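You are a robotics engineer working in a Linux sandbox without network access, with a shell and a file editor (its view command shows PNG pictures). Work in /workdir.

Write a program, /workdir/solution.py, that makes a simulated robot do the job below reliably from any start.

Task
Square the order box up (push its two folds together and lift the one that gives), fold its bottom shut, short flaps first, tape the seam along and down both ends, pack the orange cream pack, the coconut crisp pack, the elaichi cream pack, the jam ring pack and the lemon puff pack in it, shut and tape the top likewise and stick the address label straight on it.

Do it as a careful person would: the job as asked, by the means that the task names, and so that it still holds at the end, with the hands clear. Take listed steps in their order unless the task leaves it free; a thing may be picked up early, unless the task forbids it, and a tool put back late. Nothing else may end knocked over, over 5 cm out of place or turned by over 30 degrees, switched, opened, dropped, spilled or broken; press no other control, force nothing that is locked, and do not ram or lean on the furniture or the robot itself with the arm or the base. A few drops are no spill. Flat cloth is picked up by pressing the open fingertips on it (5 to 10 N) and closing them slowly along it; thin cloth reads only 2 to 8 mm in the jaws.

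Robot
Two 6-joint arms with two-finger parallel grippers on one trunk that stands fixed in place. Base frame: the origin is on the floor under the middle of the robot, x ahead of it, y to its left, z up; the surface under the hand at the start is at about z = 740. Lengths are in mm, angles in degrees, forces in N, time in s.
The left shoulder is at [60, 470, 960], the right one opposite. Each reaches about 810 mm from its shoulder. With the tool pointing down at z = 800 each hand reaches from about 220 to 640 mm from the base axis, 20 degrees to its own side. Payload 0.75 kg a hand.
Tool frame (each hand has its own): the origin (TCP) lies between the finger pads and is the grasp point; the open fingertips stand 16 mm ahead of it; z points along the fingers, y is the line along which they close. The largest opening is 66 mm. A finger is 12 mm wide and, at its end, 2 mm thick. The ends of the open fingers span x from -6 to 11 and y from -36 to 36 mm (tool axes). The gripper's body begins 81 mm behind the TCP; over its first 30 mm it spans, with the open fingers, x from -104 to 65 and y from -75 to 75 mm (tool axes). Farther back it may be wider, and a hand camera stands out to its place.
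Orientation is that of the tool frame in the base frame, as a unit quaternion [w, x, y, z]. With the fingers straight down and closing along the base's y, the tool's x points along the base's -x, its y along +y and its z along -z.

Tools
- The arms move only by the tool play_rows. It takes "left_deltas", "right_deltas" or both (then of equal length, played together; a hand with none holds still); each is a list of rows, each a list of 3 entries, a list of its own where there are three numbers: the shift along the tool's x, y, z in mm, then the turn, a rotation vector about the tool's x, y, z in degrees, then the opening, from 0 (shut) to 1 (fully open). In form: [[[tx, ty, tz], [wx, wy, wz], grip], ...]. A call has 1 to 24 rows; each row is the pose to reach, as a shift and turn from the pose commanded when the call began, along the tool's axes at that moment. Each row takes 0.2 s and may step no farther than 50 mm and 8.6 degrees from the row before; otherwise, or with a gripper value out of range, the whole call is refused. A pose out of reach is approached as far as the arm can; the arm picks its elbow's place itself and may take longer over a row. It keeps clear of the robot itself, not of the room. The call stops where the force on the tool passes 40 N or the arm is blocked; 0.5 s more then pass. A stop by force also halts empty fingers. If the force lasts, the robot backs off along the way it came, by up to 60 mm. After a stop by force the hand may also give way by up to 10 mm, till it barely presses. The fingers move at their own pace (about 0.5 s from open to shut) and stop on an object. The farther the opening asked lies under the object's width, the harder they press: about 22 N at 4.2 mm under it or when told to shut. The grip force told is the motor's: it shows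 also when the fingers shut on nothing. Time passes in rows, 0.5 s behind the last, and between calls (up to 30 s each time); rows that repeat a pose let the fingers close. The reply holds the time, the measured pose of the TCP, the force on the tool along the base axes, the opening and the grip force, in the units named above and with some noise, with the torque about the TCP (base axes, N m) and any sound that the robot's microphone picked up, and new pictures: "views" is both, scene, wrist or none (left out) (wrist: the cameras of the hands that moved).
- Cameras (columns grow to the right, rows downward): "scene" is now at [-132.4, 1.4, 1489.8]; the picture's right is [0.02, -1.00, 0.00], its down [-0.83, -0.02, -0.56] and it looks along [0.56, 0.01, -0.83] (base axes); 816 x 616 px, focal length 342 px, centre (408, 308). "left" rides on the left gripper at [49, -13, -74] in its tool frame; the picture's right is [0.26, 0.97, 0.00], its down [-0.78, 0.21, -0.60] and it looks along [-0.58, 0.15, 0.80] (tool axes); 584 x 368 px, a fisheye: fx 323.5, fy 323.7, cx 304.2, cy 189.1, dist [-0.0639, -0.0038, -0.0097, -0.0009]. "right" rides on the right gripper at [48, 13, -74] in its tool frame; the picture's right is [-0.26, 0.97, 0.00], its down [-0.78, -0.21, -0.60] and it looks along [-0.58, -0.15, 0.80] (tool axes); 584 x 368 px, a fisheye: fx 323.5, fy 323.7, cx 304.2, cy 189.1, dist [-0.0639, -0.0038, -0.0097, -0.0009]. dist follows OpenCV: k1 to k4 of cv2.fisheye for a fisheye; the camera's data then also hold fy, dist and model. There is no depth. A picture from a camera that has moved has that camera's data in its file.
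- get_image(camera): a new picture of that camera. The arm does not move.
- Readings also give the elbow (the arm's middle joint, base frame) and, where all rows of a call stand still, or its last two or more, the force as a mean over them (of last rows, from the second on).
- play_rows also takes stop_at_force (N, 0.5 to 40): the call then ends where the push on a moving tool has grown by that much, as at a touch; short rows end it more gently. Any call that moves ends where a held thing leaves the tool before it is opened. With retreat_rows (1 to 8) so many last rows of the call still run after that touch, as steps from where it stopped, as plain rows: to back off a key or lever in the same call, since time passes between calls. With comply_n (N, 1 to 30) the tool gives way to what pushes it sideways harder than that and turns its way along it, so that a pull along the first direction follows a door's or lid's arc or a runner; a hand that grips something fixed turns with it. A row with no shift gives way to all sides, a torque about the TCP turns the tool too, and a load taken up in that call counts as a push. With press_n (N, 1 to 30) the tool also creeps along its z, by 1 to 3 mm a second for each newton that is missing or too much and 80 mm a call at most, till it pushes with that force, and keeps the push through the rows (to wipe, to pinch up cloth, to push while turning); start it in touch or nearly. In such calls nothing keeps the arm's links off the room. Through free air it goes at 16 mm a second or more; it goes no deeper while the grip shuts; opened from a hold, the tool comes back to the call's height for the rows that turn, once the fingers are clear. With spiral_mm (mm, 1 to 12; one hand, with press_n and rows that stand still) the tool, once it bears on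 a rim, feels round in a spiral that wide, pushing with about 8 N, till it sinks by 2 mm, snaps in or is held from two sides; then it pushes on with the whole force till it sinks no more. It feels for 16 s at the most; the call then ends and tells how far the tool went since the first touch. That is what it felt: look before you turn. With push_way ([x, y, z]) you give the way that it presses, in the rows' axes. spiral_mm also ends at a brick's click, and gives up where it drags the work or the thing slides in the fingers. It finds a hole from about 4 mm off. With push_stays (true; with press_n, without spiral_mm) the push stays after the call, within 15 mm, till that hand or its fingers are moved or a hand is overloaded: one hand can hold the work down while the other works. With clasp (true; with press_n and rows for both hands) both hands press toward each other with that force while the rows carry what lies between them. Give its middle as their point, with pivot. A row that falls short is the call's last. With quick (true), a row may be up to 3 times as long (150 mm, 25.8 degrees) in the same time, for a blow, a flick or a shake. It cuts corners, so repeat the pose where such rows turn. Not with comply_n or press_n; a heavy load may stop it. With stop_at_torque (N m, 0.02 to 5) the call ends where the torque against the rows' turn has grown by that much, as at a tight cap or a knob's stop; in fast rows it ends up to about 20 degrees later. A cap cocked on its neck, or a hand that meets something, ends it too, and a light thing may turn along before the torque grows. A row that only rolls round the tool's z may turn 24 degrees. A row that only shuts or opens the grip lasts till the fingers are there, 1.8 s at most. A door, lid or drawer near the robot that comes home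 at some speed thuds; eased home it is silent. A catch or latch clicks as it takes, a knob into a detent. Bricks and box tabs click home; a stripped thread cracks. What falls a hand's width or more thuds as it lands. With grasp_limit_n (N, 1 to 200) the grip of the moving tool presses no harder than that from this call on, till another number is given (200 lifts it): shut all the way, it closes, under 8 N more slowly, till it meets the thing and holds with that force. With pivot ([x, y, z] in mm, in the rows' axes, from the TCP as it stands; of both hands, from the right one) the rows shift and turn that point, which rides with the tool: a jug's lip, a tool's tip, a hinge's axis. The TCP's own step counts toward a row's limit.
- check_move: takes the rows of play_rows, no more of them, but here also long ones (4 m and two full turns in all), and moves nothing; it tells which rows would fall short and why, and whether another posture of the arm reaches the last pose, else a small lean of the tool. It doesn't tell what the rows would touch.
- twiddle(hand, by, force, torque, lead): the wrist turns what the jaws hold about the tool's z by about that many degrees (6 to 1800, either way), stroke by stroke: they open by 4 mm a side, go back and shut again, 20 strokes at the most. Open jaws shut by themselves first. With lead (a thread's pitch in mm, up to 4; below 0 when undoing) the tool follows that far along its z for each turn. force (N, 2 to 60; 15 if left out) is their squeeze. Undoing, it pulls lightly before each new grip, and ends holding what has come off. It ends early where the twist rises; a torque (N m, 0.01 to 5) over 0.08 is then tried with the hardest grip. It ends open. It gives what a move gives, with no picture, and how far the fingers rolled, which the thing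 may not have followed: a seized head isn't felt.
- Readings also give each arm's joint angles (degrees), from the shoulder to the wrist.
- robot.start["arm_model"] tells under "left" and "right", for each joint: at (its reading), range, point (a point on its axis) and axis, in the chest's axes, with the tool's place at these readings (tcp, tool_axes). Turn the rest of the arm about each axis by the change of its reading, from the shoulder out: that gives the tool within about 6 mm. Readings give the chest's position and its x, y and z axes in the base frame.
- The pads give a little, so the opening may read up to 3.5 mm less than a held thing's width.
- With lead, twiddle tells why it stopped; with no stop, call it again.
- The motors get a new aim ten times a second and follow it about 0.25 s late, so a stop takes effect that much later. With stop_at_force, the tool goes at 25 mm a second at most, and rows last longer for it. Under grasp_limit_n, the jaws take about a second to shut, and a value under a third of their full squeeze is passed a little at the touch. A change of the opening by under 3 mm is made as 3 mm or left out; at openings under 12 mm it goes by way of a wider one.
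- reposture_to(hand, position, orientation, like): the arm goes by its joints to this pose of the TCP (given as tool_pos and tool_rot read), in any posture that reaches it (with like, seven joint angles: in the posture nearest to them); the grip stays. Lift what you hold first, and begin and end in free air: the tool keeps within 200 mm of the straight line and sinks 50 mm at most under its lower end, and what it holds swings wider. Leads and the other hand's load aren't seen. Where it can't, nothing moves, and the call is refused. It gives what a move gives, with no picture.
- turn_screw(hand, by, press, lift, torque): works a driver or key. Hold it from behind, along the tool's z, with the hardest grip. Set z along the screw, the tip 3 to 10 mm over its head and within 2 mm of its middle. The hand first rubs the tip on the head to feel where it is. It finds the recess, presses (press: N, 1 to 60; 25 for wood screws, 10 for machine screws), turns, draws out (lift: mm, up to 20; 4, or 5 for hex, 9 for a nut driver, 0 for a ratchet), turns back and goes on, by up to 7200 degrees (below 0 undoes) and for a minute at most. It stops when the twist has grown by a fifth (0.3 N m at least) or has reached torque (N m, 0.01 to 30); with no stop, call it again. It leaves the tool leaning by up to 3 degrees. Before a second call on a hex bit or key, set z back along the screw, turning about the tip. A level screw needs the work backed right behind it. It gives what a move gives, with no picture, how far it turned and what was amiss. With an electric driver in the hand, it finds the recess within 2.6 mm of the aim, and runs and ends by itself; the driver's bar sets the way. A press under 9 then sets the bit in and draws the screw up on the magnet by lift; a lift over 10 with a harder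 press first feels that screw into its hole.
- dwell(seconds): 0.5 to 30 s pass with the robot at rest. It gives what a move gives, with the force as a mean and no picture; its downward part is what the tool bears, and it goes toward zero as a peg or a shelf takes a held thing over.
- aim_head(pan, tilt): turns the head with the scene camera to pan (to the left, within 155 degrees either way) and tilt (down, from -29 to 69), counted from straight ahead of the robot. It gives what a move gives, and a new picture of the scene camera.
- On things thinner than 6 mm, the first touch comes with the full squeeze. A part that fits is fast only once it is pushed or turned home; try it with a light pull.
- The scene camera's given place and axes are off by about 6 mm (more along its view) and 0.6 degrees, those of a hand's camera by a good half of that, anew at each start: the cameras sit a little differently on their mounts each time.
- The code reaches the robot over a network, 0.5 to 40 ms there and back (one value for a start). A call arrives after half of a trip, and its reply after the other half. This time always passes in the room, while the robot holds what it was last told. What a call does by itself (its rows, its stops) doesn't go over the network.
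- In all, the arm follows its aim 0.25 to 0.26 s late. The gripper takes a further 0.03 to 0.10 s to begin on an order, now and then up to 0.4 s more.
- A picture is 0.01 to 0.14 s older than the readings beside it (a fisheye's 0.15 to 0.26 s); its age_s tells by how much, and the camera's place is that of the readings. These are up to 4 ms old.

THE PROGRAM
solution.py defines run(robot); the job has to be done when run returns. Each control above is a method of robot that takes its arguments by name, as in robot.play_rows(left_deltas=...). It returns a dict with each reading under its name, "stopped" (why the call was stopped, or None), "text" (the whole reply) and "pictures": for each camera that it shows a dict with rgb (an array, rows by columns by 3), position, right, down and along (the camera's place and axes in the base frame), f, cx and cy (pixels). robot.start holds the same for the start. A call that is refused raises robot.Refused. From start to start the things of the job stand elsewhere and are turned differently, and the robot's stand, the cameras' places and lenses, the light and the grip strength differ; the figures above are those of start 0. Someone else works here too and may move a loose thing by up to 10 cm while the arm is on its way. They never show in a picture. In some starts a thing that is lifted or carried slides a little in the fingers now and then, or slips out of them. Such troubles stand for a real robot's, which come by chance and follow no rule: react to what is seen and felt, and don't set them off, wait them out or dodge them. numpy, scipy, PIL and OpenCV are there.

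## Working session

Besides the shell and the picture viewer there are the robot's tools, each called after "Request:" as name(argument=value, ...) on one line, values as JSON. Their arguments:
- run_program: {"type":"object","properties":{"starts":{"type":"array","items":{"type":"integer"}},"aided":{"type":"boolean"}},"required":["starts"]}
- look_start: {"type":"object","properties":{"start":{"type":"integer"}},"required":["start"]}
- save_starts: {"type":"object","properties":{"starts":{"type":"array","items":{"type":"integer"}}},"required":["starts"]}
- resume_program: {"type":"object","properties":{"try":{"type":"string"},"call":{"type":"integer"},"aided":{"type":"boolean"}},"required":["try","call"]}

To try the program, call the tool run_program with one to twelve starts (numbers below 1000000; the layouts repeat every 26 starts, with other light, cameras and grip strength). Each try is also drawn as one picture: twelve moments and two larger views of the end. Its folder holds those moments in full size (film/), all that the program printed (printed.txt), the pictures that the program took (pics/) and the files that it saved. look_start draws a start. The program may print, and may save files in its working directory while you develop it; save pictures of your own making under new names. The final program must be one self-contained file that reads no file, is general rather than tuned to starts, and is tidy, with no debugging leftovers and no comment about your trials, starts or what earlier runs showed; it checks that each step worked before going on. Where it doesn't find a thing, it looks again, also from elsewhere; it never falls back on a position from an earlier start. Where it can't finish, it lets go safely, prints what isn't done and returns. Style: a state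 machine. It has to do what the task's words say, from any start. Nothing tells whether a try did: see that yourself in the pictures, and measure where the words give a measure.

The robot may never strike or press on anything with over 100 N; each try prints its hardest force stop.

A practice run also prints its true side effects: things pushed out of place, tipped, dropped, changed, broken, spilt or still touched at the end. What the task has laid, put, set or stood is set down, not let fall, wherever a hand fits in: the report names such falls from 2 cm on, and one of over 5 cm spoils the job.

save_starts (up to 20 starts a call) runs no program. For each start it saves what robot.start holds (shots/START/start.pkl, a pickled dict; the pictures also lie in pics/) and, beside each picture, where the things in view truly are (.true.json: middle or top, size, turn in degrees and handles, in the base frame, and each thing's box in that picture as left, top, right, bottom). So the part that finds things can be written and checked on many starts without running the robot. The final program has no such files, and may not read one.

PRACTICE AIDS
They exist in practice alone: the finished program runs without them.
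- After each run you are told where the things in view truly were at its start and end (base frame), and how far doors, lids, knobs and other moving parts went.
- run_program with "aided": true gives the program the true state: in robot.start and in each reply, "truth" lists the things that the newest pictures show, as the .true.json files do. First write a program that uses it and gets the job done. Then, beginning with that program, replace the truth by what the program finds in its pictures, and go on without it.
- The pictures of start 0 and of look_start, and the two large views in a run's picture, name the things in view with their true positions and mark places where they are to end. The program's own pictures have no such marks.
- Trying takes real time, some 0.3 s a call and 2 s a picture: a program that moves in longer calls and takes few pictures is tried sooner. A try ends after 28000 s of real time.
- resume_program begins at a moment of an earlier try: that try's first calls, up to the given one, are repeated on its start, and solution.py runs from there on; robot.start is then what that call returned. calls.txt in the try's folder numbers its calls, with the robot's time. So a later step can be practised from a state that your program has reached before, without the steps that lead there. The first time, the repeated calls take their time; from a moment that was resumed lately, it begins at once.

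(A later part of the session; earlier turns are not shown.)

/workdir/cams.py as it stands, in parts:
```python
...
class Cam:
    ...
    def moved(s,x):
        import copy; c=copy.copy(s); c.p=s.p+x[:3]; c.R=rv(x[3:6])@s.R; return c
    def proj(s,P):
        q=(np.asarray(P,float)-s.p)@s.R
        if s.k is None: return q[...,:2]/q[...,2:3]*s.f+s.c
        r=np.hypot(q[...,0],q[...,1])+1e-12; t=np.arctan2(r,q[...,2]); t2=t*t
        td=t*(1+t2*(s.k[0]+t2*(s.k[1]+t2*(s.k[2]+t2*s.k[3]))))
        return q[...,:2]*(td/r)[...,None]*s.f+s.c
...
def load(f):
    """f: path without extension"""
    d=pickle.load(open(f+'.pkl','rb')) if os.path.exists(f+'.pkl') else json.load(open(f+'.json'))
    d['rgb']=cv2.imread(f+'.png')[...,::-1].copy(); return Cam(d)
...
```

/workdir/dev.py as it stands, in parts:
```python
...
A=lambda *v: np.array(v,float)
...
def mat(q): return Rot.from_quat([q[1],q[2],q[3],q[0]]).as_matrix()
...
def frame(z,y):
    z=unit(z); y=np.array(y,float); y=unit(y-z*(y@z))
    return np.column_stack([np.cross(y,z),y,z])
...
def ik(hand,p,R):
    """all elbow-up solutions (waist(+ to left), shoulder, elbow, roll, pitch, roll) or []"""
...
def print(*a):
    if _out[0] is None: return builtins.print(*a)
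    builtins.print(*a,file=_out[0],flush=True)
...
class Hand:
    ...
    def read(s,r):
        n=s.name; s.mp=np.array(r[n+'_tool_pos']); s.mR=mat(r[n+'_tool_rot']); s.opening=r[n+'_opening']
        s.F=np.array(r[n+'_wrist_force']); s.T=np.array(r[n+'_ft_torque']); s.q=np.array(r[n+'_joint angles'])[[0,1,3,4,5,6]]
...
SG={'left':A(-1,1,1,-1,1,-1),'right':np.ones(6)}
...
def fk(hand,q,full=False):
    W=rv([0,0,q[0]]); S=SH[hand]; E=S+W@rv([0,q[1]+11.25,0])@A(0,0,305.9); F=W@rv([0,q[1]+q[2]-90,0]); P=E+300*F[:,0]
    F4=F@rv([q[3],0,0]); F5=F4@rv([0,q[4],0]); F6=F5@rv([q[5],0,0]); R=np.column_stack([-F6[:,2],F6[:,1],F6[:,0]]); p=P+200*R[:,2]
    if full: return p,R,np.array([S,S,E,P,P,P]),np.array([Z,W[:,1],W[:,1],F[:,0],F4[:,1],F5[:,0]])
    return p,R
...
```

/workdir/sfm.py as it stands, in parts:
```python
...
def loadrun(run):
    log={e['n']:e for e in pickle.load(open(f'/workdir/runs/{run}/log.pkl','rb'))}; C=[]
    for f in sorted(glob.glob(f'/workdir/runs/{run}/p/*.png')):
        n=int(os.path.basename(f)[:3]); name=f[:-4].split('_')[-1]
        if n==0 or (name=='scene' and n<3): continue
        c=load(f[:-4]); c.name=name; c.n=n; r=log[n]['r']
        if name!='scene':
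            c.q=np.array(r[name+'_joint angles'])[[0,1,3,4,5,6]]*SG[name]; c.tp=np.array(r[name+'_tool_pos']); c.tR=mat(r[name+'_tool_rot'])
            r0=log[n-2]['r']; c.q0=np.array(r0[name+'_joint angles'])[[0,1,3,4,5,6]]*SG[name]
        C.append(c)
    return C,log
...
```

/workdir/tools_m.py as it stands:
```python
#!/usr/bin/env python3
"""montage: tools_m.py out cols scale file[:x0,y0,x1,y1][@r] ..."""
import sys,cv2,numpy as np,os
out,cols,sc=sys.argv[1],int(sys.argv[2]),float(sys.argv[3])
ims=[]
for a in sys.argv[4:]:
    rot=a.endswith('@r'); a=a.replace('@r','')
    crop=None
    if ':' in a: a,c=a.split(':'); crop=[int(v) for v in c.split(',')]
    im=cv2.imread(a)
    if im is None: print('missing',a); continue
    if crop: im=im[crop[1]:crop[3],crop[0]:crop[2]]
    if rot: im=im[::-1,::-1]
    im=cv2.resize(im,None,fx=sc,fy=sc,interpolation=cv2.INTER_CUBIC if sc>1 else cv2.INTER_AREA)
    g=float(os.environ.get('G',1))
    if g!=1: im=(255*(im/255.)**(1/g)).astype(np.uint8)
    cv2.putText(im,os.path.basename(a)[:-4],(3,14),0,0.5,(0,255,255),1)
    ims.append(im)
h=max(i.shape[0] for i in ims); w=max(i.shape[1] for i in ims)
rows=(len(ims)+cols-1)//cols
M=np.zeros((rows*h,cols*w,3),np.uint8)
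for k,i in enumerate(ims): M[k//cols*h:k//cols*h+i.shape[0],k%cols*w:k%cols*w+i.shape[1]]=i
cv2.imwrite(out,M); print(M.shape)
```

```bash
cd /workdir; python3 - <<'E'
import pickle
l=pickle.load(open('runs/013_start1/log.pkl','rb'))
for e in l[3:6]: print(e['n'],e['name'],{k:v for k,v in e['r'].items() if k not in('truth',)})
E
sed -i "s/r=log\[n\]\['r'\]/r=log[n-1]['r']/; s/r0=log\[n-2\]\['r'\]/r0=[log[k]['r'] for k in range(1,n-1) if 'left_tool_pos' in log[k]['r']][-1]/" sfm.py; time python3 sfm.py 013_start1
```

```text
4 get_image {'stopped': None, 'text': 'taken', 'taken': ''}
5 reposture_to {'stopped': None, 'text': 'time: 7.6\nleft_tool_pos: [310.7, 198.1, 1070.4]\nleft_tool_rot: [0.127, -0.68, 0.698, -0.186]\nleft_wrist_force: [-0.6, 2.1, -1.4]\nleft_ft_torque: [0.07, 0.05, 0.04]\nleft_opening: 66.0\nleft_finger_force: 0.0\nleft_joint angles: [57.1, -10.5, 0.0, 103.6, -19.7, 69.3, 149.7]\nleft_elbow: [61.7, 466.9, 1265.9]\nright_tool_pos: [250.7, -519.2, 1097.5]\nright_tool_rot: [-0.008, -0.002, 1.0, 0.003]\nright_wrist_force: [1.7, -0.8, 0.8]\nright_ft_torque: [0.03, 0.07, 0.02]\nright_opening: 66.0\nright_finger_force: 0.0\nright_joint angles: [-14.5, -29.5, 0.0, 110.6, 0.1, 99.9, -14.7]\nright_elbow: [-33.1, -445.8, 1250.1]\nchest position: [-0.1, 0.0, 960.1]\nchest axes: [[1.0, 0.0, 0.0], [0.0, 1.0, 0.0], [0.0, 0.0, 1.0]]\nhead pan, tilt: [-0.1, 52.0]', 'time': 7.6, 'left_tool_pos': [310.7, 198.1, 1070.4], 'left_tool_rot': [0.127, -0.68, 0.698, -0.186], 'left_wrist_force': [-0.6, 2.1, -1.4], 'left_ft_torque': [0.07, 0.05, 0.04], 'left_opening': 66.0, 'left_finger_force': 0.0, 'left_joint angles': [57.1, -10.5, 0.0, 103.6, -19.7, 69.3, 149.7], 'left_elbow': [61.7, 466.9, 1265.9], 'right_tool_pos': [250.7, -519.2, 1097.5], 'right_tool_rot': [-0.008, -0.002,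 1.0, 0.003], 'right_wrist_force': [1.7, -0.8, 0.8], 'right_ft_torque': [0.03, 0.07, 0.02], 'right_opening': 66.0, 'right_finger_force': 0.0, 'right_joint angles': [-14.5, -29.5, 0.0, 110.6, 0.1, 99.9, -14.7], 'right_elbow': [-33.1, -445.8, 1250.1], 'chest position': [-0.1, 0.0, 960.1], 'chest axes': [[1.0, 0.0, 0.0], [0.0, 1.0, 0.0], [0.0, 0.0, 1.0]], 'head pan, tilt': [-0.1, 52.0]}
6 get_image {'stopped': None, 'text': 'taken', 'taken': ''}
[1788, 1024, 1200, 1067, 1214, 1055, 1092, 1052, 814, 809, 878, 580, 773, 1345, 898, 937, 1093, 532, 1092, 931, 803, 883, 1092, 899, 1281, 1086, 804, 1055, 850, 935, 1214, 866, 921, 1139, 757, 1029, 933, 901, 948, 837, 867, 858, 1066, 514, 921, 865, 839, 1170, 1212, 694, 822, 576, 516, 803, 562, 1170, 1304, 1206, 1276, 1053, 1181, 1175, 1005, 1041, 900, 1204, 995, 1125, 701, 1130, 876, 1120, 1149, 1071, 727, 976, 809, 915, 1319, 1208, 1040, 915, 946, 825, 1195, 939, 1129, 1085, 1292, 929, 1084]
ba 16068 2608 median 0.39 inl 0.81
ba 17641 2843 median 0.37 inl 0.85
ba 18971 2934 median 0.36 inl 0.88
scene 96 [ -8.   -4.5 -12.9  -0.2  -0.6  -0.5]
10 l 178 [-2.7  1.7  0.3 -2.1 -0.4 -0.4] [ -26.    3.   87.   -4.   73. -123.] [ 0.6 -1.   1.8 -2.  -1.9  1.1]
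16 l 189 [ 2.9 -0.8  1.3 -1.9  1.   2.1] [-50.   8. 118.  34.  49. -94.] [ 0.9  0.  -0.3 -2.3 -0.5 -0.1]
22 l 175 [ 0.7  1.1  3.8 -1.6 -0.6  0.5] [-21.  18.  86. -24.  50. -50.] [ 0.4 -0.5  0.5 -1.9 -0.9  0.9]
28 l 192 [ 4.1  8.5 -3.9 -1.3  1.6  2.5] [-66.  19. 115.  68.  68. 120.] [ 1.  -0.1  0.3 -2.3 -0.5 -0.5]
34 l 167 [ 2.8  1.8  2.6 -2.8  0.7  2.3] [ -32.   14.  102.   22.   48. -107.] [ 1.  -0.2  0.1 -2.8 -0.7 -0.4]
40 l 300 [ 0.8  1.8 -4.1 -1.6  0.1 -0.7] [-41.   4.  94.  13.  82. -54.] [ 0.7 -0.4  1.3 -1.2 -2.2  1.1]
46 l 157 [ 1.8 -0.5  2.3 -2.7  0.2  0.9] [-26.  11.  93.  -4.  70. -97.] [ 0.7 -0.2  0.4 -2.7 -1.2  0.6]
52 l 298 [-0.4 -2.4 -0.5 -2.1 -0.5 -0.1] [-19. -10. 108.  -7.  77. -30.] [ 0.3 -0.4  0.7 -1.9 -1.4  0.8]
58 l 237 [-0.2 -0.1  0.6 -2.2 -0.5  0.9] [ -20.  -19.  122.  -22.   46. -104.] [ 0.2 -0.4  1.  -2.4 -1.8  0.5]
64 l 225 [-0.3 -3.5 -0.2 -3.1  0.3  0.7] [-30. -22. 123.  -6.  63. -62.] [ 0.6 -0.2  0.9 -3.2 -1.9  0.8]
70 l 270 [-1.3 -4.  -3.7 -3.1  0.4  1.9] [-27. -10. 120.  24.  65.  -6.] [ 0.7 -0.   0.2 -2.9 -1.1 -0.8]
76 l 209 [-3.4 -0.8 -0.4 -1.5 -0.9  0.9] [-10.  36.  47. -31.  98.  23.] [ 0.2 -2.1  3.7 -1.1 -2.8  0.7]
82 l 184 [-1.8  2.5 -3.2 -1.6  0.2  0.5] [-37.  18.  70.  14.  60.  89.] [ 0.4 -0.8  1.6 -1.1 -1.5 -0.7]
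88 l 173 [-2.3 -1.4 -6.6 -2.1  0.7  2. ] [-38.  -2. 112.  34.  88.  40.] [ 0.5  0.4  0.  -2.5 -0.5 -1.2]
94 l 155 [ 0.6  5.2  1.6 -1.5  0.6  0. ] [-42.  39.  49.  -2.  63. -66.] [ 0.8 -1.3  2.4 -1.9 -1.6  0.8]
101 r 265 [-1.   2.5  2.9  2.7  0.5 -2.5] [ 20.  25.  86.  25.  58. -61.] [-0.5 -0.5  0.4  2.8 -0.7  0.7]
107 r 51 [ 0.9  0.2 -4.9  1.7 -0.2 -2.2] [ 63.  41.  78. -58.  92.  23.] [-0.5  0.6 -0.8  1.4  0.3  1.8]
113 r 96 [-1.3 -6.2 -4.1  1.8 -0.7 -3.1] [ 55.  14. 139. -98.  67.  38.] [-0.7  0.6 -0.1  1.3  1.   2.6]
119 r 209 [ 3.3 -4.3 11.3  2.1  1.3 -1. ] [ 36.  52.  60.  92.  38. -20.] [-0.6 -1.   0.8  2.3  0.5  0.2]
125 r 151 [-3.7  1.8 -2.5  2.   0.  -1.7] [ 34.  28.  68. -10.  86. -16.] [-0.2 -0.8  1.5  1.7 -1.5  1.6]
131 r 178 [ 1.1  5.1  3.4  2.9  1.  -2.3] [ 29.   0. 110.  19.  43.  26.] [-0.1 -0.   0.1  2.7 -0.9  1.1]
137 r 201 [ 2.1 -1.6  5.2  1.7  0.1 -0.6] [ 7. 29. 72. 51. 89. 19.] [-0.4  0.  -0.4  1.7  0.3  0.1]
143 r 204 [-3.2 -0.2 -3.   1.8  1.  -1.3] [ 53.  42.  37. -24. 106.  -9.] [-0.3 -1.3  2.5  2.2 -1.3  2.2]
149 r 266 [ 3.7 -3.9  4.4  1.6  2.5 -1.5] [51. 21. 87.  9. 20. 74.] [-0.8 -0.4  0.3  3.5  0.5 -0.5]
155 r 203 [-2.6  0.9  3.7  1.6  0.4 -1.7] [ 10.  38.  58.  31.  96. -43.] [-0.4 -1.   1.3  1.9 -0.8  0.8]
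161 r 141 [ 2.5 -3.6  5.4  2.5  1.2 -1. ] [27. 25. 73. 24. 56. 74.] [-0.9 -0.3  0.2  2.9  0.1 -0.2]
167 r 111 [-2.4  2.7 -1.3  2.6  0.9 -1.9] [37. 15. 82. -4. 74. 22.] [-0.4 -0.5  1.2  2.4 -1.4  1.3]
173 r 249 [-3.8 -1.8 -4.6  2.  -0.3 -1.4] [ 32.  19.  69. -13.  84. -54.] [-0.4 -1.2  2.3  1.3 -2.2  1.6]
179 r 317 [ 0.5 -1.5  5.3  1.7  1.5 -1.4] [46. 40. 62. 20. 43. 18.] [-0.5 -0.8  0.9  2.1 -0.4  0.5]
185 r 312 [-2.2 -1.5  5.9  1.8  1.5 -1.9] [ 36.  38.  60.  37.  65. -12.] [-0.5 -1.3  1.8  2.2 -0.9  0.7]
real	7m10.466s
user	11m2.840s
sys	0m10.070s
```

```bash
cd /workdir; cat > tmp/fit1.py <<'E'
import sys; sys.path.insert(0,'/workdir')
from sfm import *
np.set_printoptions(precision=2)
run='013_start1'; C,log=loadrun(run); x,obs,pts,e=pickle.load(open(f'runs/{run}/sfm.pkl','rb'))
def grav(h,q):
    p,R,P,ax=fk(h,q,True); S,E,W=P[1],P[2],P[3]
    ms=[((S+E)/2,0.8,1),(E+(W-E)*0.35,0.32,2),(E+(W-E)*0.8,0.4,3),(W+R[:,2]*40,0.12,4),(W+R[:,2]*100-R[:,0]*10,0.65,5)]
    t=np.zeros(6)
    for c,m,j in ms:
        for k in range(j+1): t[k]+=ax[k]@np.cross((c-P[k])/1000,A(0,0,-9.81*m))
    return t
# information matrix of every picture
D=[]
for i,c in enumerate(C):
    k=(obs[:,0]==i)&(e<1.5)
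    if c.name=='scene' or k.sum()<60: continue
    P=pts[obs[k,1].astype(int)]; u0=c.moved(x[i]).proj(P)
    J=np.stack([(c.moved(x[i]+1e-3*np.eye(6)[j]).proj(P)-u0).ravel()/1e-3 for j in range(6)],1)
    cov=np.linalg.inv(J.T@J)*0.6**2+np.diag([.3]*3+[.05]*3)**2
    D.append((c,x[i],np.linalg.cholesky(np.linalg.inv(cov)).T,grav(c.name,c.q),np.sign(c.q-c.q0)))
def build(terms):
    rows=[]
    for c,xx,Wt,g,sg in D:
        J=jac(c.name,c.q,c.p); cols=[]
        for hn in('left','right'):
            on=c.name==hn
            cols+=list((J*on).T)
            cols+=[np.r_[c.tR[:,k],0,0,0]*on for k in range(3)]+[np.r_[0,0,0,c.tR[:,k]]*on for k in range(3)]
        if 'g' in terms: cols+=list((J*g).T)
        if 's' in terms: cols+=list((J*np.tanh(g/0.03)).T)
        if 'd' in terms: cols+=list((J*sg).T)
        o=c.p-A(500,0,900)
        cols+=[np.r_[v,0,0,0] for v in np.eye(3)]+[np.r_[np.radians(np.cross(v,o)),v] for v in np.eye(3)]+[np.r_[o/100,0,0,0]]
        rows.append(np.array(cols).T)
    return rows
for terms in('','g','s','d','gs','gsd'):
    M=build(terms); Am=np.vstack([d[2]@m for d,m in zip(D,M)]); bm=np.concatenate([d[2]@d[1] for d in D]); n=Am.shape[1]
    s=np.linalg.solve(Am.T@Am+np.eye(n)*0.1,Am.T@bm); r=np.array([d[1]-m@s for d,m in zip(D,M)])
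    print('TERMS',terms,'chi',np.sqrt(np.mean((Am@s-bm)**2)).round(2),'rms',r.std(0))
    print('  L',s[:6],s[6:12]);print('  R',s[12:18],s[18:24]);print('  ',s[24:-7].reshape(-1,6),'gauge',s[-7:])
    if terms=='g':
        rq=np.array([np.linalg.solve(jac(d[0].name,d[0].q,d[0].p),rr) for d,rr in zip(D,r)]); print('  joint rms',rq.std(0))
E
time OMP_NUM_THREADS=1 python3 tmp/fit1.py
```

```text
TERMS  chi 6.23 rms [1.53 1.46 2.03 0.51 0.32 0.45]
  L [ 0.77 -1.12 -0.24 -2.34  0.1   3.14] [-0.59 -2.24  0.05 -0.17 -0.03 -2.46]
  R [-0.96 -0.84 -0.28  1.91  0.59  4.87] [ 2.94 -0.26 -3.91  0.24  0.01 -4.09]
   [] gauge [-0.98  2.26 -9.38  0.17  0.22  0.26 -1.19]
TERMS g chi 6.04 rms [1.69 1.35 1.95 0.48 0.33 0.44]
  L [ 0.67 -1.54 -0.15 -2.39  0.01  2.46] [-0.42 -1.71  0.42 -0.13 -0.01 -1.88]
  R [-0.87 -1.42 -0.09  1.93  0.49  6.68] [ 3.42 -1.77 -3.26  0.16  0.03 -5.77]
   [[ 0.    0.05  0.08  0.77 -0.   -0.61]] gauge [ 1.08  2.44 -7.59  0.21  0.01  0.26 -1.19]
  joint rms [0.26 0.44 0.7  0.66 0.55 0.63]
TERMS s chi 6.06 rms [1.56 1.41 2.02 0.48 0.33 0.43]
  L [ 0.72 -0.44 -0.01 -2.33  0.06  2.79] [-0.52 -1.85  0.5  -0.12 -0.03 -2.18]
  R [-0.9  -0.19 -0.05  1.95  0.55  5.97] [ 3.23 -1.44 -3.29  0.18  0.03 -5.09]
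   [[ 0.   -0.63 -0.06  0.23 -0.01 -0.02]] gauge [ 0.06  2.19 -7.28  0.18  0.02  0.24 -1.16]
TERMS d chi 4.54 rms [1.45 1.15 1.84 0.31 0.27 0.29]
  L [ 0.74 -1.07  0.23 -2.42 -0.19  1.22] [-0.4  -0.61  0.74 -0.   -0.   -0.66]
  R [-0.83 -0.68 -0.08  1.97  0.47 -1.63] [ 1.01  5.17 -2.79  0.11  0.02  2.45]
   [[-0.06 -0.07 -0.19 -0.44 -0.23 -0.3 ]] gauge [ 0.17  1.49 -5.79  0.22 -0.09  0.19 -0.95]
TERMS gs chi 5.98 rms [1.69 1.34 1.93 0.47 0.33 0.43]
  L [ 0.7  -0.58 -0.05 -2.37  0.01  1.57] [-0.25 -0.92  0.48 -0.13 -0.01 -0.97]
  R [-0.85 -0.41 -0.06  1.93  0.47  6.69] [ 3.33 -1.78 -3.1   0.16  0.05 -5.78]
   [[ 0.    0.05  0.1   0.25  0.17 10.4 ]
 [ 0.   -0.99 -0.12  0.18 -0.05 -0.5 ]] gauge [ 1.05  2.17 -7.46  0.2   0.    0.25 -1.17]
TERMS gsd chi 4.47 rms [1.47 1.14 1.79 0.3  0.27 0.28]
  L [ 0.75 -0.58  0.02 -2.44 -0.22 -0.46] [-0.11  0.75  0.95 -0.    0.01  1.04]
  R [-0.83 -0.21 -0.28  1.96  0.4  -2.27] [ 0.81  5.92 -2.62  0.09  0.04  3.09]
   [[ 0.    0.04  0.16 -0.05  0.39 -4.35]
 [ 0.   -0.79 -0.27 -0.01 -0.09  0.18]
 [-0.06 -0.11 -0.18 -0.45 -0.24 -0.32]] gauge [ 0.28  1.46 -5.82  0.24 -0.07  0.19 -0.93]
real	0m1.135s
user	0m0.991s
sys	0m0.093s
```

```bash
cd /workdir; cat > tmp/fit2.py <<'E'
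import sys; sys.path.insert(0,'/workdir')
from dev import *
np.set_printoptions(precision=2)
def grav(h,q):
    p,R,P,ax=fk(h,q,True); S,E,W=P[1],P[2],P[3]
    ms=[((S+E)/2,0.8,1),(E+(W-E)*0.35,0.32,2),(E+(W-E)*0.8,0.4,3),(W+R[:,2]*40,0.12,4),(W+R[:,2]*100-R[:,0]*10,0.65,5)]
    t=np.zeros(6)
    for c,m,j in ms:
        for k in range(j+1): t[k]+=ax[k]@np.cross((c-P[k])/1000,A(0,0,-9.81*m))
    return t
log=pickle.load(open('runs/013_start1/log.pkl','rb')); prev={}; D=[]
for e in log:
    if e['name']!='reposture_to': continue
    h=e['k']['hand']; q=np.array(e['r'][h+'_joint angles'])[[0,1,3,4,5,6]]*SG[h]
    qc=min(ik(h,np.array(e['k']['position']),mat(e['k']['orientation'])),key=lambda v:np.abs(v-q).max())
    if h in prev: D.append((h=='left',q-qc,qc-prev[h],grav(h,q)))
    prev[h]=q
for j in range(6):
    print('joint',j)
    for hand in(1,0):
        d=[v for v in D if v[0]==hand and abs(v[2][j])>3]; y=np.array([v[1][j] for v in d]); s=np.array([np.sign(v[2][j]) for v in d]); g=np.array([v[3][j] for v in d])
        M=np.column_stack([np.ones(len(y)),s,g,s*np.abs(g)]); c=np.linalg.solve(M.T@M+1e-4*np.eye(4),M.T@y); print('  const,dir,grav,dir*|g|',c,'res',(y-M@c).std().round(2),'g range',g.min().round(2),g.max().round(2))
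E
python3 tmp/fit2.py
```

```text
joint 0
  const,dir,grav,dir*|g| [ 0.01 -0.08  0.    0.  ] res 0.11 g range 0.0 0.0
  const,dir,grav,dir*|g| [ 0.02 -0.08  0.    0.  ] res 0.09 g range 0.0 0.0
joint 1
  const,dir,grav,dir*|g| [ 0.11 -0.14  0.15 -0.09] res 0.11 g range 1.77 8.28
  const,dir,grav,dir*|g| [ 0.19 -0.25  0.14 -0.08] res 0.09 g range 1.79 9.1
joint 2
  const,dir,grav,dir*|g| [-0.13 -0.03  0.17 -0.12] res 0.15 g range 2.48 3.9
  const,dir,grav,dir*|g| [-0.08 -0.25  0.14 -0.09] res 0.17 g range 1.83 3.97
joint 3
  const,dir,grav,dir*|g| [-0.03 -0.24  0.29 -0.45] res 0.21 g range -0.47 0.53
  const,dir,grav,dir*|g| [ 0.02 -0.09  0.66 -0.5 ] res 0.33 g range -0.51 0.63
joint 4
  const,dir,grav,dir*|g| [-0.02 -0.26  0.06  0.28] res 0.17 g range -0.52 0.46
  const,dir,grav,dir*|g| [-0.02 -0.25  0.41 -0.12] res 0.18 g range -0.57 0.54
joint 5
  const,dir,grav,dir*|g| [ 0.07 -0.23  1.28  1.55] res 0.23 g range -0.05 0.05
  const,dir,grav,dir*|g| [-0.11 -0.39  4.26  5.22] res 0.31 g range -0.06 0.06
```

```bash
cd /workdir
cat > tmp/sel.py <<'E'
exec(open('/workdir/tmp/fit1.py').read().split('for terms in')[0])
M=build('')
cnt={c.n:((obs[:,0]==i)&(e<1.5)).sum() for i,c in enumerate(C)}
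prior=np.diag(1/np.array(([1,1,1,1,1,1]+[3,3,3,.35,.35,.35])*2+[100]*3+[10]*3+[10])**2)
eps=np.diag([.05,.08,.1,.25,.15,.2])**2
I=[]
for d,m in zip(D,M):
    J=jac(d[0].name,d[0].q,d[0].p); cov=np.linalg.inv(d[2].T@d[2])*3+J@eps@J.T; I.append(m.T@np.linalg.inv(cov)@m)
rng=np.random.default_rng(0); W=[]
for k,hn in enumerate(('left','right')):
    while len(W)<30*(k+1):
        p=A(rng.uniform(300,550),rng.uniform(-150,400)*(1-2*k),rng.uniform(760,1000)); R=rv(rng.normal(0,25,3))@frame(-Z,Y); q=ik(hn,p,R)
        if q: J=np.zeros((3,31)); J[:,12*k:12*k+6]=jac(hn,q[0])[:3]; W.append(J)
W=np.vstack(W)
def score(S): return np.sqrt(np.trace(W@np.linalg.inv(prior+sum(I[i] for i in S))@W.T)/60)
cand=[i for i,d in enumerate(D) if cnt[d[0].n]>=170]
S=[]
for t in range(16):
    hn=('left','right')[t%2]; i=min([i for i in cand if i not in S and D[i][0].name==hn],key=lambda i:score(S+[i])); S.append(i); print(t,score(S))
for i in sorted(S): print(D[i][0].n,D[i][0].name,cnt[D[i][0].n],D[i][0].q.round().astype(int).tolist(),D[i][0].tp)
open('/workdir/tmp/sel.txt','w').write(' '.join(f'runs/013_start1/p/{D[i][0].n:03d}_{D[i][0].name}.png' for i in sorted(S)))
E
OMP_NUM_THREADS=1 python3 tmp/sel.py; ./tools_m.py tmp/m.png 4 0.55 $(cat tmp/sel.txt)
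```

```text
0 14.224032945372377
1 8.987204877382505
2 7.121675472329818
3 4.802960338955026
4 3.825751366871847
5 2.924680160162445
6 2.5143994795678277
7 2.22739789232187
8 2.0135056750407045
9 1.8395828622447317
10 1.6966791805667438
11 1.6066222594848099
12 1.5431003884180787
13 1.4818159594942495
14 1.4387453675759863
15 1.3885662818606037
6 left 208 [-57, -10, 104, 20, 69, -150] [ 310.7  198.1 1070.4]
14 left 191 [-43, 35, 35, 11, 64, -135] [ 556.1   52.9 1135.7]
28 left 192 [-66, 19, 115, 68, 68, 120] [368.4 197.1 911. ]
48 left 290 [2, 8, 120, -72, 57, 30] [456.  322.8 954.9]
64 left 225 [-30, -22, 123, -6, 63, -62] [ 305.1  308.6 1011. ]
80 left 232 [-18, 4, 132, 140, 27, -24] [516.  380.2 955.3]
82 left 184 [-37, 18, 70, 14, 60, 89] [ 530.5  174.  1072.9]
86 left 210 [-44, 38, 70, 17, 112, -45] [377.5 238.2 923. ]
105 right 191 [74, 60, 37, -72, 102, -25] [390.9  -6.1 968.6]
119 right 209 [36, 52, 60, 92, 38, -20] [556.3  35.6 927.3]
121 right 267 [50, 58, 25, -16, 77, 20] [517.4  -5.1 922.5]
123 right 226 [72, 21, 92, -28, 36, -3] [282.6  35.7 945.1]
137 right 201 [7, 29, 72, 51, 89, 19] [ 511.8 -256.6 1012.2]
165 right 247 [18, 10, 117, 79, 33, -17] [ 478.1 -225.9  951.1]
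177 right 198 [18, 7, 87, -6, 42, -150] [ 572.  -315.2 1088.6]
183 right 200 [21, -24, 126, 35, 44, 23] [ 349.1 -272.9 1054.3]
(808, 1284, 3)
```

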